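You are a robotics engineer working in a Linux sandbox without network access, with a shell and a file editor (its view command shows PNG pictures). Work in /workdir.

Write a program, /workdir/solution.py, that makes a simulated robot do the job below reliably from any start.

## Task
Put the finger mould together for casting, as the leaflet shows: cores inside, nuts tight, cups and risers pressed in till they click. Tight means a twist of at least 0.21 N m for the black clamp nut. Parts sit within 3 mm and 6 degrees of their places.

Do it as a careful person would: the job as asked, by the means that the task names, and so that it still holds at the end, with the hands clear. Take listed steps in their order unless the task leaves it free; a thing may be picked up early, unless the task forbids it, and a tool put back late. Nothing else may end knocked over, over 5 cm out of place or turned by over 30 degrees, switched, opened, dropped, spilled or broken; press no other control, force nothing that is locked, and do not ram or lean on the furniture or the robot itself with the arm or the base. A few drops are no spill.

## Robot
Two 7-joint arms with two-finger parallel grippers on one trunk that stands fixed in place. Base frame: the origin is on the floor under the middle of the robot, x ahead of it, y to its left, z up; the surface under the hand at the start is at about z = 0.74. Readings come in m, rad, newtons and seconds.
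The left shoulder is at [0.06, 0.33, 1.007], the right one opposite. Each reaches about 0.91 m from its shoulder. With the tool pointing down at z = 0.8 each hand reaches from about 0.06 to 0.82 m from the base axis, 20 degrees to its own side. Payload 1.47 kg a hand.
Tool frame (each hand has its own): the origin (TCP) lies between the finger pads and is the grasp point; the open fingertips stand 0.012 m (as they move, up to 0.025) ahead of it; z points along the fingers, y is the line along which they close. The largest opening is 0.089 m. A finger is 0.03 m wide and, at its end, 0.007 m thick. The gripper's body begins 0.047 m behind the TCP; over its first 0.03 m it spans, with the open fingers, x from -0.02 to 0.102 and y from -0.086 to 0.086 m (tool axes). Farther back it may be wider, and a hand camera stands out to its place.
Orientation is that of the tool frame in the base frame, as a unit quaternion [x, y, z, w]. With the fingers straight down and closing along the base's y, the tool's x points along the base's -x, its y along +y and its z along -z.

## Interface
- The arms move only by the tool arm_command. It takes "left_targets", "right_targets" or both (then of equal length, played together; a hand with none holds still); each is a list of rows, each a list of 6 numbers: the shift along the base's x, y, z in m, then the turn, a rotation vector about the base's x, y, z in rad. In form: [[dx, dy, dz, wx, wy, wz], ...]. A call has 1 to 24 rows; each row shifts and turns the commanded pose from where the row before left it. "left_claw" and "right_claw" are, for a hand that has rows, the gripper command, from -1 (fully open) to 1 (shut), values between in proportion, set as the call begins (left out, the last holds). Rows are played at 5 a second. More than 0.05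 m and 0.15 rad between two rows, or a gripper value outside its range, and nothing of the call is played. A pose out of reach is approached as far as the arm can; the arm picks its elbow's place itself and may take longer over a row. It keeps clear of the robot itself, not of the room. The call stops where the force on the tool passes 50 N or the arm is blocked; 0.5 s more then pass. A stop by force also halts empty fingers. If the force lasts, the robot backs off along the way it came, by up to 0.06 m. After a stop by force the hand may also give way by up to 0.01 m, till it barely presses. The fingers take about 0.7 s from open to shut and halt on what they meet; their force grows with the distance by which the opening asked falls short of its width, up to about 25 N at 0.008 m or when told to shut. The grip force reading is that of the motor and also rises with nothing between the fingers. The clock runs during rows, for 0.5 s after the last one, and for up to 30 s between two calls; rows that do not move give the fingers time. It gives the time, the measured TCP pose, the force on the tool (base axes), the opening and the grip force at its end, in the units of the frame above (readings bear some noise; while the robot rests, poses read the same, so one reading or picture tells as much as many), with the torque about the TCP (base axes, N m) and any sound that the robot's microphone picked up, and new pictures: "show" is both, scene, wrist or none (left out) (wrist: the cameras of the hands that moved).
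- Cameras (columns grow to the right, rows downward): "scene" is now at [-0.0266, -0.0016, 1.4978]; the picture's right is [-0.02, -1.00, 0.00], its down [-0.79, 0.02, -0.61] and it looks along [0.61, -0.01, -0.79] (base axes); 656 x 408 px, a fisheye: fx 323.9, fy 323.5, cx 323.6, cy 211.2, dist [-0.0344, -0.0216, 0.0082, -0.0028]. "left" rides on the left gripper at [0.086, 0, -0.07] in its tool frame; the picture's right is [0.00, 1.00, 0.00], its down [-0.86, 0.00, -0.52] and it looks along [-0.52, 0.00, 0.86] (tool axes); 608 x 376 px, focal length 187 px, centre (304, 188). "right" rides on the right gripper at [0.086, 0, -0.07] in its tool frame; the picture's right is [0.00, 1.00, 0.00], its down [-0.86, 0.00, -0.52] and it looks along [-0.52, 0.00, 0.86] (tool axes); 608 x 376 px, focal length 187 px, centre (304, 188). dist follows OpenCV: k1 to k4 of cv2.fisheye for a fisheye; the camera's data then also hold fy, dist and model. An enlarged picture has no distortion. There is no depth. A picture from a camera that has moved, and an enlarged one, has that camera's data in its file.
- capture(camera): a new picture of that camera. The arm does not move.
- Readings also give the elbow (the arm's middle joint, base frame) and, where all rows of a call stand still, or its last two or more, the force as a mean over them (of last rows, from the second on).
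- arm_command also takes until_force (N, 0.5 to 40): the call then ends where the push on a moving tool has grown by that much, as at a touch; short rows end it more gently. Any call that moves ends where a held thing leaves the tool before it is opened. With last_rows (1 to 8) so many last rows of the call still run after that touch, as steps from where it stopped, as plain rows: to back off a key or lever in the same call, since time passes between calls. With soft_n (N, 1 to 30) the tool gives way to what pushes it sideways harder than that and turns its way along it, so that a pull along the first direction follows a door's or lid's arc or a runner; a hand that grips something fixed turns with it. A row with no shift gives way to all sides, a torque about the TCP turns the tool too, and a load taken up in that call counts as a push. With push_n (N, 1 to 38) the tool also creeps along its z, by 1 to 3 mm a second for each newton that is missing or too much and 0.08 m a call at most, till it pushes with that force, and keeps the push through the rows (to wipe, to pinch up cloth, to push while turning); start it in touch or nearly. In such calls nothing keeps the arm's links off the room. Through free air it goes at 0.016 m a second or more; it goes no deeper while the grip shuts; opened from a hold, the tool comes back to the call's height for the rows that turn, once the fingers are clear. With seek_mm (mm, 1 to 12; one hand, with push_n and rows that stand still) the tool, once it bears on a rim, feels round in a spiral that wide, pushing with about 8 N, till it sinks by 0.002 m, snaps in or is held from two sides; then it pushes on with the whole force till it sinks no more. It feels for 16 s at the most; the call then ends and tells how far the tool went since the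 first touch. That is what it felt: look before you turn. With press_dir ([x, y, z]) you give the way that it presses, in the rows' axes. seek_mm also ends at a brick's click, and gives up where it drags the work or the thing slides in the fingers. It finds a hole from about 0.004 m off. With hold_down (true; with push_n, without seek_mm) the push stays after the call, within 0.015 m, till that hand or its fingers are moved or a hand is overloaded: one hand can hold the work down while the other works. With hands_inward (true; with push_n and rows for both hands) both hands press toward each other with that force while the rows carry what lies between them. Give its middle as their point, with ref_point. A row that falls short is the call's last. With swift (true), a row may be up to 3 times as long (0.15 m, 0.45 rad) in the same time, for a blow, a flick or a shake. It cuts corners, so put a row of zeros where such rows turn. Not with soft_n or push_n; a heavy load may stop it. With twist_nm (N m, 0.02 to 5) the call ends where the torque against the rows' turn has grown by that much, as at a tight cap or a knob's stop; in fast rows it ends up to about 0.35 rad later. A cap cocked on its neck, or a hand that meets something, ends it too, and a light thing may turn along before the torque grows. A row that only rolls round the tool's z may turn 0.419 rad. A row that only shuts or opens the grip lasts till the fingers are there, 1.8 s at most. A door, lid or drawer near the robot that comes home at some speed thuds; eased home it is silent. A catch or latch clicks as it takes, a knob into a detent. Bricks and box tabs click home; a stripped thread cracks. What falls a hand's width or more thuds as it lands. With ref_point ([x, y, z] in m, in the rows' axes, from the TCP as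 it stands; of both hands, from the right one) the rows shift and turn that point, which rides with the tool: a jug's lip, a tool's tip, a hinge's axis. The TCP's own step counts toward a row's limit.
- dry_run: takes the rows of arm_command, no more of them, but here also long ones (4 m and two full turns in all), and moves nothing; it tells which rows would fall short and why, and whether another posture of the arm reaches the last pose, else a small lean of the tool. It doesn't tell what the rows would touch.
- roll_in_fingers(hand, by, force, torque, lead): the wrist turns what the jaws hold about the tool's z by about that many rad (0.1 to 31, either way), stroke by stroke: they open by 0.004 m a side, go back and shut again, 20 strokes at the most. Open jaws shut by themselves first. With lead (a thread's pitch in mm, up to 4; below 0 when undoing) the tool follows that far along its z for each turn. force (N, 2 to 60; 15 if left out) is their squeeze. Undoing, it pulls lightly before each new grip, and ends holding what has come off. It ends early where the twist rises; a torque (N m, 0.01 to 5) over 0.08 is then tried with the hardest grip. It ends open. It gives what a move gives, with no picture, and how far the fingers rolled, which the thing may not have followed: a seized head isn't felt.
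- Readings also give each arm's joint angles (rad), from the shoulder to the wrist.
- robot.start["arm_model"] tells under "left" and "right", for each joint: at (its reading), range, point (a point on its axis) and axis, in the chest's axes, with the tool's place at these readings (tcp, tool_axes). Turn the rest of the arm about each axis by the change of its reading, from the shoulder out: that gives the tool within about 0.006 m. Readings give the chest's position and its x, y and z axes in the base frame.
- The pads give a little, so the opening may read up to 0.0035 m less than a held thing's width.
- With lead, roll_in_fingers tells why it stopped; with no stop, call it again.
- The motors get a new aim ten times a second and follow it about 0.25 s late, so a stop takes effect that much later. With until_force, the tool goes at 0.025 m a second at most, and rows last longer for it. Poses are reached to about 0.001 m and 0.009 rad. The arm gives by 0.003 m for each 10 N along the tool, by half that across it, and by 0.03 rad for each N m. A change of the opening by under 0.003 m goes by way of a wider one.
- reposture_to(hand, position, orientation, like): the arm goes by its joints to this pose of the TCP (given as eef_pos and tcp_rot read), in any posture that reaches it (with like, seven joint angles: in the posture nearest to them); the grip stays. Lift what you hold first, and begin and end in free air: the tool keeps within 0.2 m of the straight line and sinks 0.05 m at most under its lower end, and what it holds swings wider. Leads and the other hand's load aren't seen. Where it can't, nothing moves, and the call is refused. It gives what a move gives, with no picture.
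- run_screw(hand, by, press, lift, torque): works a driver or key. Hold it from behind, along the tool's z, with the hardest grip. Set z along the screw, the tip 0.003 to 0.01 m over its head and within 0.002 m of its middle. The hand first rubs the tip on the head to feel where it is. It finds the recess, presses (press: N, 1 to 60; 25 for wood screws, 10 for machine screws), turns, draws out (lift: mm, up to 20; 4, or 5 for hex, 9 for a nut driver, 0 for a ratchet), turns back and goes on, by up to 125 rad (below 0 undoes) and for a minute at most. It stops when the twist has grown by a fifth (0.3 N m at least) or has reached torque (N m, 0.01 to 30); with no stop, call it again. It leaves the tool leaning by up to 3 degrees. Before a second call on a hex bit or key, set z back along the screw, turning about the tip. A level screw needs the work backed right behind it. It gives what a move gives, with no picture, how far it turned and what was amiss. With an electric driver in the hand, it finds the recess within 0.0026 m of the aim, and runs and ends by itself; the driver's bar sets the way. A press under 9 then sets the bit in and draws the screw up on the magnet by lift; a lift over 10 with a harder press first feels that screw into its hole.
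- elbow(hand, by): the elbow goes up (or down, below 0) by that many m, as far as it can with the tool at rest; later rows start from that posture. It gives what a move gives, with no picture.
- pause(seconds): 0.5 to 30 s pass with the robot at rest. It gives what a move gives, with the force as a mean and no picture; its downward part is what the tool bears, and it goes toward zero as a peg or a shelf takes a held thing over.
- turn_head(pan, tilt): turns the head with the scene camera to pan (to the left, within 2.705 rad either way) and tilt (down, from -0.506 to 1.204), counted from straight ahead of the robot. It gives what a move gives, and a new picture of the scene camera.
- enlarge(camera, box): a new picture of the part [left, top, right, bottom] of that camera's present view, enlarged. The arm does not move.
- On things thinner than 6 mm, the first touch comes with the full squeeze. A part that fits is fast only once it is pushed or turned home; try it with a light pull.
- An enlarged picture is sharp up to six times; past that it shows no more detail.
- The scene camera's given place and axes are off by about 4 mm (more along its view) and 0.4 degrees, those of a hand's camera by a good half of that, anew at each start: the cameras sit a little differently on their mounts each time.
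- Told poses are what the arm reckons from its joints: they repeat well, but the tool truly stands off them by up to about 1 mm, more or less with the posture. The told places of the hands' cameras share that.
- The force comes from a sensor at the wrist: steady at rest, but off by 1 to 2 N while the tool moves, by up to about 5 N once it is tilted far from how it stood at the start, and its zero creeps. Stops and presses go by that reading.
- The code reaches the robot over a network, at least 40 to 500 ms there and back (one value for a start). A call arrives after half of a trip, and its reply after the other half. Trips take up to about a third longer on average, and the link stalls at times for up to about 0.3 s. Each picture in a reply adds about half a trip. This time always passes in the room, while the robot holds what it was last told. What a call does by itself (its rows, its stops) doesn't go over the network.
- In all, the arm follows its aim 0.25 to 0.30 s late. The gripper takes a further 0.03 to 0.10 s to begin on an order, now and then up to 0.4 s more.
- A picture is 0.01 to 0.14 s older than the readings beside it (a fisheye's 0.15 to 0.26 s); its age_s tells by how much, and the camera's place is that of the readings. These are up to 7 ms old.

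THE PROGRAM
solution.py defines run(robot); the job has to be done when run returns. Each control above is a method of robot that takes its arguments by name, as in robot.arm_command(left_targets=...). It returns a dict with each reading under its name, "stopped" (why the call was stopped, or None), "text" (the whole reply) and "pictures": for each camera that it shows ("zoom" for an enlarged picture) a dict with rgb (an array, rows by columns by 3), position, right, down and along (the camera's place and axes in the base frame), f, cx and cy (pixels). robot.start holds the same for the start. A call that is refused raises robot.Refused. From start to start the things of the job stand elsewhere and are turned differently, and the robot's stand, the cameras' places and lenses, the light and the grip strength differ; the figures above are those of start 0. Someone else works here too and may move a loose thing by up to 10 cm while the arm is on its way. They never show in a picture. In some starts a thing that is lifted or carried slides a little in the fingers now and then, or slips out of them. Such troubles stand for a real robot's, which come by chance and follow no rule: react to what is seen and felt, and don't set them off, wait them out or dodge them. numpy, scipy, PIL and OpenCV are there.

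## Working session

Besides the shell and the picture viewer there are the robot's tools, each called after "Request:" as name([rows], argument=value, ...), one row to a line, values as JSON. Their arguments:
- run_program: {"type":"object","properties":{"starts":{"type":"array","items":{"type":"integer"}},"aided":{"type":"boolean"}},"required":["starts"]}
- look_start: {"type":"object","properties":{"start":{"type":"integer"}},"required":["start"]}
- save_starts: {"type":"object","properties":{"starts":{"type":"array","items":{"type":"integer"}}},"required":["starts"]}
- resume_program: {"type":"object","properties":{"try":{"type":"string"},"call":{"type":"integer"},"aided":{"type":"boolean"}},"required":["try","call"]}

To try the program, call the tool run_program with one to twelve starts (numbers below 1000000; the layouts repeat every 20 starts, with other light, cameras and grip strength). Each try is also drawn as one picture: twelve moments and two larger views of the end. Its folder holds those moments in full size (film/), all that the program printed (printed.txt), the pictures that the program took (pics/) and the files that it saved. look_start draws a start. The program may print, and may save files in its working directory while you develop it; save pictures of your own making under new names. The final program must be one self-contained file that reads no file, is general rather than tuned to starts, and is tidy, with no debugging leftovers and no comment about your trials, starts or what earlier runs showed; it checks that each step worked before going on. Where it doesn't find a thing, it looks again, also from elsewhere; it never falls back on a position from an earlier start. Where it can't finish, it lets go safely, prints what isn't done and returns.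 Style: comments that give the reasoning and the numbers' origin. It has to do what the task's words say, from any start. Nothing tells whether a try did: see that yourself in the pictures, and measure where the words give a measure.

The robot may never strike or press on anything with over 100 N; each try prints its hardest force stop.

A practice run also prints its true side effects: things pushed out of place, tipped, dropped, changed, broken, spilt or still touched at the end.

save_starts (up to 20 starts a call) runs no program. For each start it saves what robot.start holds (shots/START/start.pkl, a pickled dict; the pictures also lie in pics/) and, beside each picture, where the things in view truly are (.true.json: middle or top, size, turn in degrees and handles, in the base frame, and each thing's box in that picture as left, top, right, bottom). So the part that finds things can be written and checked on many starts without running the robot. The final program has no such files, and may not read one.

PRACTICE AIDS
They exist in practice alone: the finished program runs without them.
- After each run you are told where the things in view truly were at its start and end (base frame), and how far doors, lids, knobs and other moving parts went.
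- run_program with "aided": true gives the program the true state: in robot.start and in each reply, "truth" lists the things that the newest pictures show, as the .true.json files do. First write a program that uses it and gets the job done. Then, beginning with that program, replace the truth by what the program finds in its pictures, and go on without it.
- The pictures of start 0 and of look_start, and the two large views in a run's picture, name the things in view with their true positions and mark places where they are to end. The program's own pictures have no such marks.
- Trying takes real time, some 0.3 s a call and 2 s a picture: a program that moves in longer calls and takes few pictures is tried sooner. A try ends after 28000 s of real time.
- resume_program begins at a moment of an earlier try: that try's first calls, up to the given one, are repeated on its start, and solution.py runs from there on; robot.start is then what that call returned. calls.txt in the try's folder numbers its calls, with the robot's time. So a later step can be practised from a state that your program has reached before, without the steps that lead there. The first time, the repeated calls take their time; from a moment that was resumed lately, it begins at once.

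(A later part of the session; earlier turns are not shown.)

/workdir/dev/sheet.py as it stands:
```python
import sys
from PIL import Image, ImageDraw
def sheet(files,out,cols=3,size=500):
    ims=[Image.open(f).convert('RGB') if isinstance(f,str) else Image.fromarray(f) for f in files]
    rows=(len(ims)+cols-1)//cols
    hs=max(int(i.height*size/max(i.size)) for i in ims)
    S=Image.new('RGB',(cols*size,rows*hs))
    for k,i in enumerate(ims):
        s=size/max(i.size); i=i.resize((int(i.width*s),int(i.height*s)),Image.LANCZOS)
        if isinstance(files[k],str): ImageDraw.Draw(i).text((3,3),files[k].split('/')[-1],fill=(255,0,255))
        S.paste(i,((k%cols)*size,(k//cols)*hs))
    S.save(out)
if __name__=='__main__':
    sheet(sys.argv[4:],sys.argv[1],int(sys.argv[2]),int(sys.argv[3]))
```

```bash
cd /workdir; cat src/a_geometry.py src/b_shapes.py src/c_vision.py
```

```text
import cv2
import numpy as np
from scipy import ndimage, optimize
from scipy.spatial.transform import Rotation

MM = 0.001
EX, EY, EZ = np.eye(3)
TABLE = 0.740


# ---------------------------------------------------------------------------
# Poses are 4 x 4 matrices, in metres, in the base frame unless named otherwise.
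# ---------------------------------------------------------------------------

def unit(v):
    v = np.asarray(v, float)
    return v / np.maximum(np.linalg.norm(v, axis=-1, keepdims=True), 1e-12)


def turn(rotvec):
    return cv2.Rodrigues(np.asarray(rotvec, float))[0]


def rotvec(R):
    return Rotation.from_matrix(R).as_rotvec()


def pose(p=(0, 0, 0), R=np.eye(3)):
    T = np.eye(4)
    T[:3, :3], T[:3, 3] = R, p
    return T


def flat(x, y, z, yaw=0.0):
    return pose((x, y, z), turn(EZ * yaw))


def inverse(T):
    return pose(-T[:3, :3].T @ T[:3, 3], T[:3, :3].T)


def carry(T, points):
    return np.asarray(points) @ T[:3, :3].T + T[:3, 3]


def shifted(T, by):
    return pose(T[:3, 3] + by, T[:3, :3])


def turned(T, by, about=None):
    about = T[:3, 3] if about is None else about
    R = turn(by)
    return pose(about + R @ (T[:3, 3] - about), R @ T[:3, :3])


def yaw_of(T):
    return np.arctan2(T[1, 0], T[0, 0])


def wrap(angle):
    return (angle + np.pi) % (2 * np.pi) - np.pi


def heading(angle):
    return np.array([np.cos(angle), np.sin(angle), 0.0])


def between(a, b):
    """The smallest turn, as a rotation vector, that takes direction a to b."""
    axis = np.cross(a, b)
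    return unit(axis) * np.arctan2(np.linalg.norm(axis), np.dot(a, b))


def gap(A, B):
    """Distance and angle between two poses."""
    return np.linalg.norm(A[:3, 3] - B[:3, 3]), np.linalg.norm(rotvec(A[:3, :3] @ B[:3, :3].T))


# ---------------------------------------------------------------------------
# Solids. Their sizes are given in mm; they were measured in calibrated close
# views of the parts.
# ---------------------------------------------------------------------------

class Prism:
    """A convex outline (anticlockwise) drawn out along one axis; its edges may be rounded."""

    def __init__(self, outline, span, axis=2, rounding=0.0, corner=0.0):
        order = np.roll(np.arange(3), 2 - axis)
        lift = lambda u, v, w: np.array([u, v, w])[np.argsort(order)] * MM
        low = np.array([lift(u, v, span[0]) for u, v in outline])
        high = np.array([lift(u, v, span[1]) for u, v in outline])
        along = np.eye(3)[axis]
        sides = unit(np.cross(np.roll(low, -1, 0) - low, along))
        self.normals = np.vstack([sides, along, -along])
        self.offsets = np.r_[np.sum(sides * low, 1), span[1] * MM, -span[0] * MM]
        self.corners = np.vstack([low, high])
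        self.rounding, self.corner = rounding * MM, corner * MM
        self.edges = []
        for i in range(len(low)):
            j = (i + 1) % len(low)
            self.edges += [(low[i], low[j], sides[i], -along), (high[i], high[j], sides[i], along)]
            if not corner:
                self.edges.append((low[j], high[j], sides[i], sides[j]))

    def distance(self, points):
        """Negative inside; outside it is short of the truth near the edges only."""
        return np.max(points @ self.normals.T - self.offsets, -1)

    def samples(self, step):
        """Rows of edge point, tangent, the two faces' normals and the rounding."""
        rows = []
        for a, b, n1, n2 in self.edges:
            length = np.linalg.norm(b - a) - 2 * max(self.corner, self.rounding)
            count = max(1, round(length / step))
            t = unit(b - a)
            inward = (n1 + n2) * self.rounding / (1 + n1 @ n2)
            for s in ((np.arange(count) + 0.5) / count - 0.5) * length:
                rows.append(np.r_[(a + b) / 2 + s * t - inward, t, n1, n2, self.rounding])
        return np.array(rows)


def box(x, y, z, **finish):
    return Prism([(x[0], y[0]), (x[1], y[0]), (x[1], y[1]), (x[0], y[1])], z, **finish)


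def hexagon_bar(width, flat_width, height, span):
    outline = [(0, -width / 2), (height / 2, -flat_width / 2), (height / 2, flat_width / 2),
               (0, width / 2), (-height / 2, flat_width / 2), (-height / 2, -flat_width / 2)]
    return Prism(outline, span, axis=1)


class Lathe:
    """A round solid: (radius, height) pairs from the bottom up, about an upright axis."""

    def __init__(self, profile, at=(0, 0)):
        self.radii, self.heights = np.array(profile, float).T * MM
        self.at = np.r_[at, 0] * MM
        r = self.radii.max()
        self.corners = self.at + [[-r, -r, self.heights[0]], [r, r, self.heights[-1]]]

    def distance(self, points):
        p = points - self.at
        radial = np.hypot(p[..., 0], p[..., 1]) - np.interp(p[..., 2], self.heights, self.radii)
        return np.maximum(radial, np.maximum(self.heights[0] - p[..., 2], p[..., 2] - self.heights[-1]))

    def flanks(self, eye, step):
        """Points and tangents of the two lines along which the eye's rays graze each cone."""
        e = eye - self.at
        reach, azimuth = np.hypot(e[0], e[1]), np.arctan2(e[1], e[0])
        rows = []
        for r0, r1, z0, z1 in zip(self.radii, self.radii[1:], self.heights, self.heights[1:]):
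            if z1 - z0 < MM:
                continue
            slope = (r1 - r0) / (z1 - z0)
            cosine = (r0 + slope * (e[2] - z0)) / max(reach, 1e-9)
            if abs(cosine) < 1:
                count = max(1, round((z1 - z0) / step))
                s = (np.arange(count)[:, None] + 0.5) / count
                for side in (-1, 1):
                    out = heading(azimuth + side * np.arccos(cosine))
                    run = out * (r1 - r0) + EZ * (z1 - z0)
                    points = self.at + out * r0 + EZ * z0 + s * run
                    rows.append(np.hstack([points, np.tile(unit(run), (count, 1))]))
        return rows


def ring(x, y, z, radius, step):
    count = max(12, round(2 * np.pi * radius * MM / step))
    a = 2 * np.pi * (np.arange(count) + 0.5) / count
    c, s = np.cos(a), np.sin(a)
    return np.c_[(x + radius * c) * MM, (y + radius * s) * MM, np.full(count, z * MM), -s, c, 0 * a]


class Shape:
    """A union of solids, with sharp rims (x, y, z, radius) that show from above."""

    def __init__(self, name, solids, rims=(), paint=None, step=1.5):
        self.name, self.solids, self.paint, self.step = name, solids, paint, step * MM
        corners = np.vstack([s.corners for s in solids])
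        self.low, self.high = corners.min(0), corners.max(0)
        self.middle = (self.low + self.high) / 2
        self.radius = np.linalg.norm(self.high - self.low) / 2
        self.lathes = [s for s in solids if isinstance(s, Lathe)]
        self.rims = np.vstack([ring(*r, min(self.step, 2 * MM)) for r in rims] + [np.empty((0, 6))])
        self.hoops = np.vstack([np.empty((0, 12))] + [self._hoops(s) for s in self.lathes])
        straight = np.vstack([np.empty((0, 13))] + [s.samples(self.step) for s in solids if isinstance(s, Prism)])
        # Where two solids join, an edge of one may lie in or on the other: no edge shows there.
        tip, n1, n2 = straight[:, :3], straight[:, 6:9], straight[:, 9:12]
        tip = tip + (n1 + n2) * straight[:, 12:] / (1 + np.sum(n1 * n2, 1, keepdims=True))
        free = [self.distance(tip + 0.4 * MM * d) > 0 for d in (n1 - 0.7 * n2, n2 - 0.7 * n1)]
        self.straight = straight[free[0] & free[1]]
        self._fill()

    def _hoops(self, lathe):
        """Rows of point, tangent and both normals for the convex bends of a profile."""
        rz = np.c_[np.r_[0, lathe.radii, 0], np.r_[lathe.heights[0], lathe.heights, lathe.heights[-1]]]
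        runs = unit(np.diff(rz, axis=0))
        rows = [np.empty((0, 12))]
        for (r, z), a, b in zip(rz[1:], runs, runs[1:]):
            if a[0] * b[1] - a[1] * b[0] > 0.1:
                hoop = ring(*lathe.at[:2] / MM, z / MM, r / MM, min(self.step, 1.5 * MM))
                out = np.cross(hoop[:, 3:], EZ)
                rows.append(np.hstack([hoop, out * a[1] - EZ * a[0], out * b[1] - EZ * b[0]]))
        return np.vstack(rows)

    def _fill(self):
        """Points on the skin, for clearances, and a few within, where the paint must show."""
        spacing = np.clip(self.radius / 18, 2.5 * MM, 8 * MM)
        skin = []
        for solid in self.solids:
            low, high = solid.corners.min(0), solid.corners.max(0)
            axes = [np.linspace(a, b, int(np.ceil((b - a) / spacing)) + 1) for a, b in zip(low, high)]
            grid = np.stack(np.meshgrid(*axes), -1).reshape(-1, 3)
            if isinstance(solid, Lathe):
                out = unit((grid - solid.at) * [1, 1, 0])
                wall = np.interp(grid[:, 2], solid.heights, solid.radii)[:, None]
                outside = solid.distance(grid) > 0
                grid[outside] = (solid.at + out * wall + grid[:, 2:] * EZ)[outside]
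            skin.append(grid[np.abs(solid.distance(grid)) < 0.2 * MM])
        self.skin = np.vstack(skin)
        lattice = np.random.default_rng(0).uniform(self.low, self.high, (4000, 3))
        self.body = lattice[self.distance(lattice) < -0.8 * MM][:40]

    def distance(self, points):
        return np.min([s.distance(points) for s in self.solids], 0)

    def hides(self, points, eye):
        """Whether this shape stands between each point and the eye (all in its own frame)."""
        rays = eye - points
        rays[np.abs(rays) < 1e-9] = 1e-9
        start = 0.7 * MM / np.linalg.norm(rays, axis=1)
        hidden = np.zeros(len(points), bool)
        for solid in self.solids:
            if isinstance(solid, Prism):
                slope = rays @ solid.normals.T
                meet = (solid.offsets - 0.25 * MM - solid.rounding / 2 - points @ solid.normals.T) / (slope + 1e-12)
                enter = np.maximum(np.where(slope < 0, meet, 0).max(1), start)
                hidden |= enter < np.where(slope >= 0, meet, 1).min(1)
            else:
                meet = (solid.corners[:, None] - points) / rays
                enter, leave = np.maximum(meet.min(0).max(1), start), np.minimum(meet.max(0).min(1), 1)
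                near = np.flatnonzero(enter < leave)
                t = enter[near, None] + (leave - enter)[near, None] * np.linspace(0, 1, 14)
                depth = solid.distance(points[near, None] + t[..., None] * rays[near, None])
                hidden[near] |= (depth < -0.25 * MM).any(1)
        return hidden

    def outline(self, eye):
        """The edges that show from the eye: points, tangents, and how surely each shows."""
        found = [(self.rims, 1.0)] + [(rows, 1.0) for s in self.lathes for rows in s.flanks(eye, self.step)]
        for rows, rounding in ((self.hoops, np.zeros(len(self.hoops))), (self.straight[:, :12], self.straight[:, 12])):
            p, t, n1, n2 = np.split(rows, 4, axis=1)
            front1, front2 = np.sum((eye - p) * n1, 1) > 0, np.sum((eye - p) * n2, 1) > 0
            out = unit(np.cross(t, eye - p))
            out *= np.sign(np.sum(out * (n1 + n2), 1, keepdims=True))
            edge = np.hstack([p + out * rounding[:, None], t])
            # A sharp bend between two faces in view shows unless the light on both is alike.
            crease = front1 & front2 & (rounding == 0) & (np.sum(n1 * n2, 1) < 0.55)
            found += [(edge[front1 != front2], 1.0), (edge[crease], 0.6)]
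        rows = np.vstack([r for r, _ in found])
        weight = np.concatenate([np.full(len(r), w) for r, w in found])
        seen = ~self.hides(rows[:, :3], eye)
        return rows[seen, :3], rows[seen, 3:], weight[seen]


# The mould's frame has x along the ears and y from the cores' heads to their tips;
# z = 0 is the underside of whichever part is meant.
STUDS = [(-83, 0), (83, 0)]
DOWEL_HOLES = [(-56, 42), (56, 42)]
LANES = (-34, 0, 34)
CUP_HOLES = [(x, -28) for x in LANES]
RISER_HOLES = [(x, 34) for x in LANES]
PLATE_TOP, HALF_TOP, STUD_TOP = 10, 16, 66
HALF_SOLIDS = [box((-66, 66), (-58, 58), (0, HALF_TOP), corner=5),
               box((-102, 102), (-19, 19), (0, HALF_TOP), corner=6)]
HALF_RIMS = [(*p, HALF_TOP, 4.6) for p in STUDS] + [(*p, HALF_TOP, 5.2) for p in DOWEL_HOLES]

PLATE = Shape("clamp plate", [box((-104.8, 104.8), (-54.9, 54.9), (0, PLATE_TOP))]
              + [Lathe([(3.9, PLATE_TOP), (3.9, STUD_TOP - 1.8), (2.9, STUD_TOP)], p) for p in STUDS], step=4)
ORANGE = Shape("orange half", HALF_SOLIDS, HALF_RIMS, "orange", step=4)
GREY = Shape("grey half", HALF_SOLIDS, HALF_RIMS + [(*p, HALF_TOP, 5.1) for p in CUP_HOLES]
             + [(*p, HALF_TOP, 3.6) for p in RISER_HOLES], "grey", step=4)
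DOWEL = Shape("dowel", [Lathe([(3.7, 0), (5, 2.2), (5, 33.8), (3.7, 36)])], paint="grey")
WASHER = Shape("washer", [Lathe([(14, 0), (14, 8), (13.3, 8.7)])], [(0, 0, 8.7, 4.9)], "grey")
NUT = Shape("nut", [Lathe([(8.8, 0), (8.8, 7), (15.3, 7), (15.3, 20)])], [(0, 0, 20, 4.8)], "black")
CUP = Shape("cup", [Lathe([(3.7, 0), (5, 2), (5, 7), (8, 7), (8, 11), (13.4, 21), (13.4, 37)])],
            [(0, 0, 37, 11.8)], "grey")
RISER = Shape("riser", [Lathe([(2.4, 0), (3.45, 2), (3.45, 7), (6.4, 7), (6.4, 43)])], paint="red")
# A core's frame has its origin on its axis, half way along, and y toward the tip.
CORE = Shape("core", [box((-8, 8), (-66, -50), (-6.5, 11.5), rounding=1.5),
                      hexagon_bar(10.2, 6.2, 7.8, (-50, -31)), hexagon_bar(6.2, 2.2, 7.8, (-31, 66))]
             + [box((-6.2, 6.2), (y - 2.4, y + 2.4), (-5, 5), rounding=1) for y in np.linspace(-30.6, 49.4, 8)],
             paint="blue", step=2.5)

# The rack has two rails for cores and a block with a row of holes each for risers and cups.
RACK_TOP, BLOCK_TOP = 21.4, 15.7
RISER_RESTS, CUP_RESTS = ([(x, y) for y in (-60, 0, 60)] for x in (71.5, 128.5))
DOWEL_RESTS = [(-26, 0), (26, 0)]
RACK = Shape("rack", [box((-131.5, 157), (-94.5, 94.5), (0, 9.2)), box((53.4, 150.3), (-85, 85), (9.2, RACK_TOP))]
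             + [box((x - 4, x + 4), (-85, 85), (9.2, 22.5)) for x in (-79.7, 22.3)],
             [(*p, RACK_TOP, 4.2) for p in RISER_RESTS] + [(*p, RACK_TOP, 5.6) for p in CUP_RESTS], step=6)
BLOCK = Shape("dowel block", [box((-50, 50), (-20, 20), (0, BLOCK_TOP))],
              [(*p, BLOCK_TOP, 5.7) for p in DOWEL_RESTS], "grey", step=3)

# A finger's frame has its origin in the middle of the pad's far edge, and y pointing outward.
FINGER = Shape("finger", [box((-15.5, 15.5), (0, 7), (-40, 0)),
                          Prism([(7, 0), (7, -62), (36, -62), (14, -8)], (-8, 8), axis=0)])
PALM = Shape("palm", [Prism([(-47, -22), (-47, 22), (-165, 38), (-165, -38)], (-52, 52), axis=1)])


# ---------------------------------------------------------------------------
# Seeing: a shape is first matched roughly on a level plane, then its pose is
# fitted to the edges in one or more pictures.
# ---------------------------------------------------------------------------

def lookup(image, uv):
    uv = np.asarray(uv, np.float32)
    return cv2.remap(image, uv[..., 0], uv[..., 1], cv2.INTER_LINEAR)


def slopes(rgb, blur):
    """Each colour's slope along the columns and rows, as a share of the brightness there."""
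    smooth = cv2.GaussianBlur(rgb.astype(np.float32), (0, 0), blur)
    level = cv2.blur(smooth.mean(2), (9, 9))[..., None] + 25
    # Soft shadows and shading have slopes too; taking off the wider mean leaves the sharp ones.
    sharp = smooth - 0.8 * cv2.GaussianBlur(smooth, (0, 0), 3 * blur + 1)
    return [cv2.Sobel(sharp, cv2.CV_32F, dx, 1 - dx, scale=1 / 8) / level for dx in (1, 0)]


class View:
    """An undistorted picture and the pose of its camera (right, down, along)."""

    def __init__(self, picture, mount=np.eye(4), stand=np.eye(4), blinds=()):
        axes = Rotation.from_matrix(np.array([picture[k] for k in ("right", "down", "along")]).T).as_matrix()
        self.told = pose(picture["position"], axes)
        self.frame = stand @ self.told @ mount
        self.rgb, self.f = picture["rgb"], picture["f"]
        self.centre = np.array([picture["cx"], picture["cy"]]) - 0.5
        self.size = np.array(self.rgb.shape[1::-1])
        self.blinds = list(blinds)
        self._slopes = None

    @property
    def eye(self):
        return self.frame[:3, 3]

    def project(self, points):
        q = (points - self.eye) @ self.frame[:3, :3]
        return self.centre + self.f * q[..., :2] / np.maximum(q[..., 2:], 1e-3)

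    def holds(self, uv, margin=4):
        return np.all((uv > margin) & (uv < self.size - 1 - margin), -1)

    def hidden(self, points, others=()):
        """Whether the camera's own fingers or other things (shape, pose) hide these points."""
        hidden = np.zeros(len(points), bool)
        for shape, T in [*self.blinds, *others]:
            back = inverse(T)
            hidden |= shape.hides(carry(back, points), carry(back, self.eye))
        return hidden

    def edges(self, shape, T, others=()):
        points, tangents, weight = shape.outline(carry(inverse(T), self.eye))
        points, tangents = carry(T, points), tangents @ T[:3, :3].T
        seen = self.holds(self.project(points)) & ~self.hidden(points, others)
        return points[seen], tangents[seen], weight[seen]

    def snap(self, points, tangents, reach):
        """For each model point the likeliest edge across it: normals, shifts (px), trust (0 to 1)."""
        if self._slopes is None:
            self._slopes = slopes(self.rgb, 1.0)
            self.faint = max(0.004, 3 * np.median(np.linalg.norm(self._slopes[0][::3, ::3], axis=2)))
        uv = self.project(points)
        along = unit(self.project(points + 0.1 * MM * tangents) - uv)
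        normal = along[:, ::-1] * [1, -1]
        step = 0.5 if reach < 8 else 1.0
        s = np.arange(-np.ceil(reach / step) - 1, np.ceil(reach / step) + 2) * step
        spots = uv[:, None] + normal[:, None] * s[:, None]
        du, dv = (sum(lookup(g, spots + k * along[:, None]) for k in (-1.5, 0, 1.5)) / 3 for g in self._slopes)
        across = np.linalg.norm(du * normal[:, :1, None] + dv * normal[:, 1:, None], axis=2)
        lengthwise = np.linalg.norm(du * along[:, :1, None] + dv * along[:, 1:, None], axis=2)
        left, mid, right = across[:, :-2], across[:, 1:-1], across[:, 2:]
        strength = np.maximum(mid - 1.5 * lengthwise[:, 1:-1], 0) * ((mid >= left) & (mid > right))
        # Sharpening leaves weak echoes beside a strong edge; they must not count as edges.
        strength *= mid > 0.4 * ndimage.maximum_filter1d(mid, int(9 / step), axis=1)
        trust = strength ** 2 / (strength ** 2 + (1.5 * self.faint) ** 2)
        best = np.argmax(trust * strength ** 0.2 * np.exp(-(s[1:-1] / reach) ** 2), 1)
        a, b, c, trust = (v[np.arange(len(uv)), best] for v in (left, mid, right, trust))
        shift = s[1:-1][best] + step * np.clip(0.5 * (c - a) / np.maximum(2 * b - a - c, 1e-9), -1, 1)
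        return normal, shift, trust


class Fit:
    """A shape at a pose, and the share of its edges that the pictures bear out."""

    def __init__(self, shape, T, score=1.0):
        self.shape, self.pose, self.score = shape, T, score

    @property
    def middle(self):
        return carry(self.pose, self.shape.middle)


def fit(shape, start, views, loose, swing, reach=3 * MM, axes=np.eye(3), pivot=None, others=(), prior=None):
    """Fit a pose to the edges. loose (m) and swing (rad) tell how far, along and about the given
    axes, it may stray from the prior; reach is how far off the start's edges may be."""
    prior = start if prior is None else prior
    pivot = shape.middle if pivot is None else pivot
    stiff = np.zeros((6, 6))
    stiff[:3, :3] = axes.T / (np.ones(3) * loose)[:, None]
    stiff[3:, 3:] = axes.T / (np.ones(3) * swing)[:, None]
    scales = [v.f / np.linalg.norm(v.eye - carry(start, shape.middle)) for v in views]
    T = start
    for stage in reach * np.array([1, 0.7, 0.45, 0.25, 0.12, 0]):
        about = carry(T, pivot)
        rows, shifts, weights, widths, shown = [], [], [], [], []
        for view, scale in zip(views, scales):
            points, tangents, weight = view.edges(shape, T, others)
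            if len(points) < 8:
                continue
            width = max(stage * scale, 1.5, 0.4 * MM * scale)
            normal, shift, trust = view.snap(points, tangents, width)
            uv = view.project(points)
            pull = np.stack([np.sum((view.project(points + 1e-5 * e) - uv) * normal, 1) for e in np.eye(3)], 1) / 1e-5
            # Edges err together (blur, bevels), so a picture counts as 20 readings of 0.1 mm + 0.3 px.
            noise = 0.3 + 0.1 * MM * scale
            rows.append(np.hstack([pull, np.cross(points - about, pull)]) / noise)
            shifts.append(shift / noise)
            weights.append(weight * trust * min(1, 20 / weight.sum()))
            widths.append(np.full(len(points), 0.4 * width / noise))
            close = np.abs(shift) < 1.0 + 0.25 * MM * scale
            shown.append([np.sum(weight * np.minimum(1, 1.4 * trust) * close), weight.sum()])
        if not rows:
            return Fit(shape, start, 0.0)
        J, r, w, c = np.vstack(rows), *map(np.concatenate, (shifts, weights, widths))
        stray = np.r_[about - carry(prior, pivot), rotvec(T[:3, :3] @ prior[:3, :3].T)]
        x = np.zeros(6)
        for tighten in (2, 1.4, 1, 1):
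            W = J.T * (w / (1 + ((r - J @ x) / (c * tighten)) ** 2) ** 2)
            # A little damping keeps a weakly seen direction from leaping.
            damping = np.diag([1 / reach] * 3 + [shape.radius / reach] * 3) ** 2
            x = np.linalg.solve(W @ J + stiff.T @ stiff + damping, W @ r - stiff.T @ stiff @ stray)
        T = shifted(turned(T, x[3:], about), x[:3])
    matched, total = np.sum(shown, 0)
    return Fit(shape, T, matched / total)
```

```bash
cd /workdir; cat dev/arm0.py; cat dev/x7.py; cat dev/build.py dev/lib.py dev/pr.sh
```

```text
# ---------------------------------------------------------------------------
# The arms.
# ---------------------------------------------------------------------------

DOWN = np.diag([-1.0, 1.0, -1.0])
CAMERA = pose((0.086, 0, -0.07), Rotation.from_matrix(np.array([[0, 1, 0], [-0.856, 0, -0.517], [-0.517, 0, 0.856]]).T).as_matrix())
UPPER_ARM, FOREARM, FOREARM_KINK, WRIST_BACK, WRIST_SIDE = 0.2977, 0.3512, 0.2225, 0.2468, 0.076


def ahead(opening):
    return np.interp(opening, [0, 0.011, 0.027, 0.044, 0.067, 0.089], [0.0245, 0.0251, 0.0251, 0.0239, 0.0197, 0.0124])


def dot(a, b):
    return np.sum(a * b, -1, keepdims=True)


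class Posture:
    def __init__(self, shoulder, tools):
        p, x, z = tools[..., :3, 3], tools[..., :3, 0], tools[..., :3, 2]
        forearm = unit((p - shoulder) * [1, 1, 0])
        for _ in range(10):
            self.side = unit(forearm - z * dot(forearm, z))
            self.wrist = p - WRIST_BACK * z - WRIST_SIDE * self.side
            span = self.wrist - shoulder
            length, out = np.sqrt(dot(span, span)), unit(span * [1, 1, 0])
            fold = np.arccos(np.clip((length ** 2 + FOREARM ** 2 - UPPER_ARM ** 2) / (2 * length * FOREARM), -1, 1))
            pitch = np.arcsin(span[..., 2:] / length) - fold - FOREARM_KINK
            forearm = out * np.cos(pitch) + EZ * np.sin(pitch)
        self.forearm, self.span = forearm, length[..., 0]
        under = out * np.sin(pitch) - EZ * np.cos(pitch)
        self.swivel = np.arctan2(dot(z, np.cross(forearm, under)), dot(z, under))[..., 0]
        self.bend = np.arccos(np.clip(dot(forearm, z), -1, 1))[..., 0]
        self.roll = -np.arctan2(dot(np.cross(self.side, x), z), dot(self.side, x))[..., 0]


def ease(count):
    s = np.arange(1, count + 1) / count
    return s * s * (3 - 2 * s)


class Hand:
    def __init__(self, robot, name, state):
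        self.robot, self.name, self.state = robot, name, state
        self.shoulder = np.array([0.06, 0.33 if name == "left" else -0.33, 1.007])
        self.mount = np.eye(4)
        self.camera = shifted(turned(CAMERA, np.array([-2.1,-.7,1.5] if name=='left' else [1,-.8,1])*MM), np.array([-.65,.3,0] if name=='left' else [.2,.3,-.8])*MM)
        self.aim = self.pose

    def read(self, key):
        return np.array(self.state[f"{self.name}_{key}"])

    @property
    def pose(self):
        return pose(self.read("eef_pos"), Rotation.from_quat(self.read("tcp_rot")).as_matrix())

    def note(self, reply):
        self.state.update(reply)
        return reply

    def play(self, poses, **options):
        for first in range(0, len(poses), 24):
            chain = [self.aim, *poses[first:first + 24]]
            rows = [[*map(float, B[:3, 3] - A[:3, 3]), *map(float, rotvec(B[:3, :3] @ A[:3, :3].T))]
                    for A, B in zip(chain, chain[1:])]
            reply = self.note(self.robot.arm_command(**{f"{self.name}_targets": rows}, **options))
            self.aim = chain[-1]
            if not options and not reply["stopped"]:
                e = -0.35 * self.error(self.aim)
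                self.aim = shifted(turned(self.aim, e[3:]), e[:3])
            if reply["stopped"]:
                way = unit(chain[-1][:3, 3] - chain[0][:3, 3])
                self.aim = shifted(chain[-1], way * (way @ (self.pose[:3, 3] - chain[-1][:3, 3])))
                break
        return reply

    def line(self, T, step=0.03, smooth=True):
        shift, by = T[:3, 3] - self.aim[:3, 3], rotvec(T[:3, :3] @ self.aim[:3, :3].T)
        count = int(np.ceil(max(np.linalg.norm(shift) / step, np.linalg.norm(by) / 0.095, 0.5)))
        return [shifted(turned(self.aim, s * by), s * shift) for s in (ease(count) if smooth else np.arange(1, count + 1) / count)]

    def go(self, T, step=0.03, **options):
        return self.play(self.line(T, step), **options)

    def sweep(self, A, B, count=60):
        s = np.linspace(0, 1, count)[:, None]
        ends = Posture(self.shoulder, np.array([A, B]))
        now = self.read("joint angles")[6] * np.sign(self.shoulder[1])
        rolls = now + wrap(ends.roll[0] - now), ends.roll[1]
        tools = np.tile(np.eye(4), (count, 1, 1))
        p = A[:3, 3] + s * (B[:3, 3] - A[:3, 3])
        out = (p - self.shoulder) * [1, 1, 0]
        radius = np.sqrt(dot(out, out))
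        tools[:, :3, 3] = p + unit(out) * np.maximum(min(0.35, radius[0, 0], radius[-1, 0]) - radius, 0)
        z = tools[:, :3, 2] = unit(A[:3, 2] + s * (B[:3, 2] - A[:3, 2]))
        side, roll = Posture(self.shoulder, tools).side, rolls[0] + s * (rolls[1] - rolls[0])
        x = tools[:, :3, 0] = side * np.cos(roll) - np.cross(z, side) * np.sin(roll)
        tools[:, :3, 1] = np.cross(z, x)
        return tools

    def follow(self, way, **options):
        effort = np.r_[0, np.cumsum([max(d / 0.045, a / 0.135, 1e-9) for d, a in map(gap, way, way[1:])])]
        count = int(np.ceil(effort[-1])) + 2
        speed = np.minimum(1, np.minimum(np.arange(1, count + 1), np.arange(count, 0, -1)) / 3)
        poses = []
        for k in np.interp(np.cumsum(speed) / speed.sum() * effort[-1], effort, np.arange(len(way))):
            i = min(int(k), len(way) - 2)
            A, B = way[i], way[i + 1]
            poses.append(shifted(turned(A, (k - i) * rotvec(B[:3, :3] @ A[:3, :3].T)), (k - i) * (B[:3, 3] - A[:3, 3])))
        return self.play(poses, **options)

    def travel(self, T, height=0.9):
        way = self.sweep(self.aim, T)
        way[:, 2, 3] = np.maximum(way[:, 2, 3], height)
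        return self.follow([self.aim, *way, T])

    def error(self, T):
        return np.r_[T[:3, 3] - self.pose[:3, 3], rotvec(T[:3, :3] @ self.pose[:3, :3].T)]

    def nudge(self, e, **options):
        return self.play([shifted(turned(self.aim, e[3:]), e[:3])], **options)

    def claw(self, opening, rows=1):
        return self.play([self.aim] * rows, **{f"{self.name}_claw": float(np.clip(1 - opening / 0.0448, -1, 1))})

    def look(self, points, margin=12):
        frame = self.pose @ CAMERA @ self.mount
        q = carry(inverse(frame), np.reshape(points, (-1, 3)))
        uv = [304, 188] + 187.1 * q[:, :2] / np.maximum(q[:, 2:], 0.01)
        low, high = np.clip(uv.min(0) - margin, 0, [608, 376]), np.clip(uv.max(0) + margin, 0, [608, 376])
        half = np.array([304, 188]) * np.clip(np.max((high - low) / [608, 376]), 1 / 6, 1)
        middle = np.clip((low + high) / 2, half, [608, 376] - half)
        reply = self.note(self.robot.enlarge(camera=self.name, box=[int(v) for v in (*(middle - half), *(middle + half))]))
        self.pic = reply["pictures"]["zoom"]
        view = View(self.pic, self.mount)
        view.tool = view.told @ inverse(self.camera)
        opening = float(self.read("opening"))
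        tip = pose((0, opening / 2, ahead(opening)))
        view.blinds = [(FINGER, view.tool @ tip), (FINGER, view.tool @ flat(0, 0, 0, np.pi) @ tip), (PALM, view.tool)]
        return view


def tool(p, yaw, tilt=0.0):
    return pose(p, turn(EZ * yaw) @ turn(EY * tilt) @ DOWN)

import pickle, time
CAL0={'left':np.array([1.112,1.207,-6.21,.331,-1.522,.206]),'right':np.array([0.506,-0.756,-0.491,2.501,-2.214,6.767])}
def mount0(h): c=CAL0[h]; return pose(c[:3]*MM,turn(c[3:6]*MM).T)
def show(T): return f"{np.round(T[:3,3]*1000,2)} yaw {np.degrees(yaw_of(T)):.2f} z {np.round(T[:3,2],4)}"
np.set_printoptions(precision=3,suppress=True,linewidth=160)
LOG=[]
def keep(tag,h,pic=None,**k):
    LOG.append(dict(tag=tag,hand=h.name,T=h.pose,pic=pic or h.pic,opening=float(h.read('opening')),joints=h.read('joint angles'),**k)); pickle.dump(LOG,open('log.pkl','wb'))
def hands(robot):
    st=dict(robot.start); L,R=Hand(robot,'left',st),Hand(robot,'right',st); L.mount,R.mount=mount0('left'),mount0('right'); return L,R
def park(h):
    s=np.sign(h.shoulder[1]); h.travel(tool((0.22,.72*s,1.05),s*2.6),1.0)
def joints(h,tag=''):
    P=Posture(h.shoulder,h.pose); print(tag,h.name,'q',h.read('joint angles'),'model',np.array([P.swivel,P.bend,P.roll,P.span]),'err',h.error(h.aim)*1000,'t',h.state['time_s'],h.state['stopped'] or '')

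def brief(r,h): return {k.replace(h+'_',''):(v[:18] if k=='stopped' and v else v) for k,v in r.items() if (k.startswith(h) and 'joint' not in k and 'elbow' not in k and 'tcp_rot' not in k) or k in('time_s',) or not(k.startswith(('left','right','chest','head','text','pictures','truth','stopped in')))}
def frame_of(shape,T): return carry(T,[[x,y,z] for x in (shape.low[0],shape.high[0]) for y in (shape.low[1],shape.high[1]) for z in (shape.low[2],shape.high[2])])
def grip(tip,width,R=DOWN): return pose(np.array(tip)*MM-R[:,2]*ahead(width*MM),R)
NV=[0]
def sketch(view,fits,tag,others=()):
    im=cv2.resize(view.rgb,None,fx=1.5,fy=1.5,interpolation=cv2.INTER_CUBIC)
    for f in fits:
        p,t,w=view.edges(f.shape,f.pose,[o for o in others if o[0] is not f.shape])
        for q in (view.project(p)+.5)*1.5-.5: cv2.circle(im,(int(q[0]*16),int(q[1]*16)),14,(0,255,0),-1,cv2.LINE_AA,4)
    NV[0]+=1; cv2.imwrite(f'v{NV[0]:02d}_{tag}.jpg',im[...,::-1])
def see(h,shape,T,loose=(.01,.01,.0003),swing=(.002,.002,.1),others=(),reach=.003):
    v=h.look(frame_of(shape,T)); f=fit(shape,T,[v],loose,swing,others=others,reach=reach); keep(shape.name,h,fit=f.pose); sketch(v,[f],shape.name.split()[0],others); print('  see',shape.name,show(f.pose),round(f.score,2)); return f.pose
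def pick(h,shape,T,G,width,slack=10,height=.9,**k):
    h.claw((width+slack)*MM); h.travel(shifted(T@G,EZ*.07),height); T=see(h,shape,T,**k)
    h.go(shifted(T@G,EZ*.035)); r=h.play(h.line(T@G,.004),until_force=5); print('  down',h.error(T@G)*1000,r['stopped'])
    r=h.claw(0); print('  shut',brief(r,h.name)); h.go(shifted(h.aim,EZ*.02),.004); return T
def in_hand(h,shape,G,others=()):
    T=h.pose@inverse(G); v=h.look(frame_of(shape,T)); T=v.tool@inverse(G)
    f=fit(shape,T,[v],(.002,.0005,.001),(.01,.06,.01),axes=v.tool[:3,:3],pivot=carry(G,[0,0,.018]),others=others); keep('held '+shape.name,h,fit=f.pose); sketch(v,[f],'held')
    G2=inverse(f.pose)@v.tool; D=inverse(G2)@G; print('  in hand',shape.name,(inverse(G2)[:3,3]-inverse(G)[:3,3])*1000,rotvec(D[:3,:3])*1000,round(f.score,2)); return G2
def lower(h,T,steps,force=5):
    "steps: (height over T in mm, mm per row)"
    poses=[]; z=(h.aim[2,3]-T[2,3])/MM
    for to,by in steps:
        n=max(1,int(np.ceil((z-to)/by))); poses+=[shifted(T,EZ*q*MM) for q in np.linspace(z,to,n+1)[1:]]; z=to
    r=h.play(poses,until_force=force); print('  lower',h.error(T)*1000,brief(r,h.name)); return r
def release(h,width,slack=8,up=.06):
    h.claw((width+slack)*MM); h.go(shifted(h.aim,EZ*.02),.004); h.go(shifted(h.aim,EZ*up))
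def at(M,x,y,z): return M@pose(np.array([x,y,z])*MM)
def spin(G,a): return flat(0,0,0,a)@G
def where(h,name,near):
    r=h.robot.capture(camera='scene'); c=[t for t in r.get('truth',[]) if name in t['name']]
    h.travel(tool((*near,.88),0),.88); r=h.robot.capture(camera=h.name); c+=[t for t in r['truth'] if name in t['name']]
    return min(c,key=lambda t:np.hypot(t['centre'][0]-near[0],t['centre'][1]-near[1]))
def wiggle(h,T,radius=.8,yaw=0,turns=1,push=4):
    base=h.aim; n=8*turns
    poses=[turned(shifted(base,heading(2*np.pi*k/8)*radius*MM),EZ*yaw*np.sin(2*np.pi*k/5)) for k in range(n)]+[base]
    r=h.play(poses,push_n=push); h.aim=shifted(base,EZ*(h.pose[2,3]-base[2,3])); print('  wiggle',h.error(T)*1000,brief(r,h.name)); return r

def seat(h,T,entry,push=6,steps=None):
    h.go(shifted(T,EZ*(entry+2)*MM)); print('  hover',h.error(shifted(T,EZ*(entry+2)*MM))*1000)
    r=lower(h,T,steps or [(entry-4,1),(5,2),(-2,1)],5)
    for k in range(3):
        if h.error(T)[2]>-.0015: break
        r=h.play([h.aim]*2,push_n=push,seek_mm=3); h.aim=h.pose; print('  seek',h.error(T)*1000,brief(r,h.name),r['stopped'])
def level(T,z): return flat(T[0,3],T[1,3],.74,yaw_of(T))
def half(L,shape,T,M,z,under,uz):
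    G=grip((-85,0,2),38,turn(EZ*np.pi)@DOWN); pick(L,shape,T,G,38,12); over=66-z
    L.travel(shifted(at(M,0,0,z)@G,[-.14,0,(over+12)*MM]),.86); M=level(see(L,under,at(M,0,0,uz),others=[(shape,L.pose@inverse(G))]),0)
    goal=at(M,0,0,z); L.go(shifted(goal@G,EZ*(over+8)*MM)); G=in_hand(L,shape,G)
    seat(L,goal@G,over); release(L,38,10); return level(see(L,shape,goal,loose=.003,swing=.02),0)
def peg(h,shape,P,G,width,M,hole,top,entry,under,uz,yaw=0,slack=12,**k):
    pick(h,shape,flat(*P,.74,yaw),G,width,slack,.87)
    goal=at(M,*hole,top)@flat(0,0,0,np.pi/2)
    h.travel(shifted(goal@G,EZ*(entry+6)*MM),.87); G=in_hand(h,shape,G)
    M=level(see(h,under,at(M,0,0,uz),others=[(shape,h.pose@inverse(G))]),0); goal=at(M,*hole,top)@flat(0,0,0,np.pi/2)
    seat(h,goal@G,entry,**k); return M,goal,G
def run(robot):
    L,R=hands(robot); park(R); M=flat(.525,.006,.74,-np.pi/2)
    M=half(L,ORANGE,flat(.381,.246,.74,np.radians(-97)),M,10,PLATE,0)
    for P,hole in (((.415,.109),DOWEL_HOLES[0]),((.316,.081),DOWEL_HOLES[1])):
        M,goal,G=peg(L,DOWEL,P,grip((0,0,21),10),10,M,hole,10,16,ORANGE,10); release(L,10,10,.04)
    park(L)
    for (P,yaw,pitch),x in zip((((.418,-.299,.7655),-88,0),((.456,-.224,.765),-121,7),((.481,-.402,.7465),-158,-1)),(0,-34,34)):
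        T=flat(*P,np.radians(yaw))@pose(R=turn(EX*np.radians(pitch)))
        G=grip((0,-62,2.5),16,turn(EZ*np.pi/2)@DOWN); G=min((G,G@flat(0,0,0,np.pi)),key=lambda g:-g[1,0])
        pick(R,CORE,T,G,16,8,.87,loose=(.01,.01,.003),swing=.1)
        goal=at(M,x,-9.3,26); R.travel(shifted(goal@G,EZ*15*MM),.88); G=in_hand(R,CORE,G)
        M=level(see(R,ORANGE,at(M,0,0,10),others=[(CORE,R.pose@inverse(G))]),0); goal=at(M,x,-9.3,26)
        R.go(shifted(goal@G,EZ*8*MM)); lower(R,goal@G,[(-.5,1)],5); release(R,16,6,.05); see(R,CORE,goal,loose=.003,swing=.05,others=[(ORANGE,at(M,0,0,10))])
    park(R)
    M=half(L,GREY,flat(.551,.273,.74,np.radians(-96)),M,26,ORANGE,10)
    M,goal,G=peg(L,WASHER,(.428,-.046),grip((0,0,1.5),28),28,M,STUDS[0],42,24,GREY,26); release(L,28,10,.05)
    print('M',show(M)); print(where(L,'nut',(.41,.07)))
import sys,glob
# build.py [extra files]: src/*.py (+ extra) -> solution.py
parts=[open(f).read() for f in sorted(glob.glob('/workdir/src/*.py'))]+[open(f).read() for f in sys.argv[1:]]
open('/workdir/solution.py','w').write(''.join(parts)); compile(''.join(parts),'s','exec')
import sys,pickle,glob,json,time,os
sys.path.insert(0,'/workdir/dev')
for _f in sorted(glob.glob('/workdir/src/*.py')): exec(compile(open(_f).read(),_f,'exec'))
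from PIL import Image
from sheet import sheet
np.set_printoptions(precision=3,suppress=True,linewidth=160)
def mount0(h):
    c=pickle.load(open('/workdir/dev/cal0.pkl','rb'))[h]; return pose(c[:3]*MM,turn(c[3:6]*MM).T)
def draw(view,fits,scale=1,crop=None,others=()):
    im=cv2.resize(view.rgb,None,fx=scale,fy=scale,interpolation=cv2.INTER_CUBIC); U=[]
    for f in fits:
        p,t,w=view.edges(f.shape,f.pose,others)
        if len(p)==0: continue
        uv=(view.project(p)+.5)*scale-.5; U.append(uv)
        for q,ww in zip(uv,w): cv2.circle(im,(int(q[0]*16),int(q[1]*16)),14,(0,255,0) if ww>.9 else (255,0,255),-1,cv2.LINE_AA,4)
    if crop and U:
        U=np.vstack(U); a=np.maximum(U.min(0)-crop,0).astype(int); b=(U.max(0)+crop).astype(int); im=im[a[1]:b[1],a[0]:b[0]]
    return im
def show(T): return f"{np.round(T[:3,3]*1000,2)} yaw {np.degrees(yaw_of(T)):.2f} z {np.round(T[:3,2],4)}"
def quiver(view,shape,T,scale=2,gain=10,others=(),reach=3):
    im=cv2.resize(view.rgb,None,fx=scale,fy=scale,interpolation=cv2.INTER_CUBIC)
    p,t,w=view.edges(shape,T,others); n,s,tr=view.snap(p,t,reach); uv=(view.project(p)+.5)*scale-.5
    for q,a,b,c in zip(uv,n,s,tr):
        e=q+a*b*gain; cv2.circle(im,(int(q[0]*16),int(q[1]*16)),16,(0,255,0),-1,cv2.LINE_AA,4)
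        if c>.3: cv2.line(im,(int(q[0]*16),int(q[1]*16)),(int(e[0]*16),int(e[1]*16)),(0,0,255),1,cv2.LINE_AA,4)
    return im
grep -v "^left_\|^right_" $1/printed.txt | sed -e "s/'eef_pos': \[[^]]*\], //; s/'contact_force'/F/; s/'mean force'/mF/; s/, 'gripper_force': [0-9.]*//; s/'stopped': //; s/stopped in row/row/g"
```

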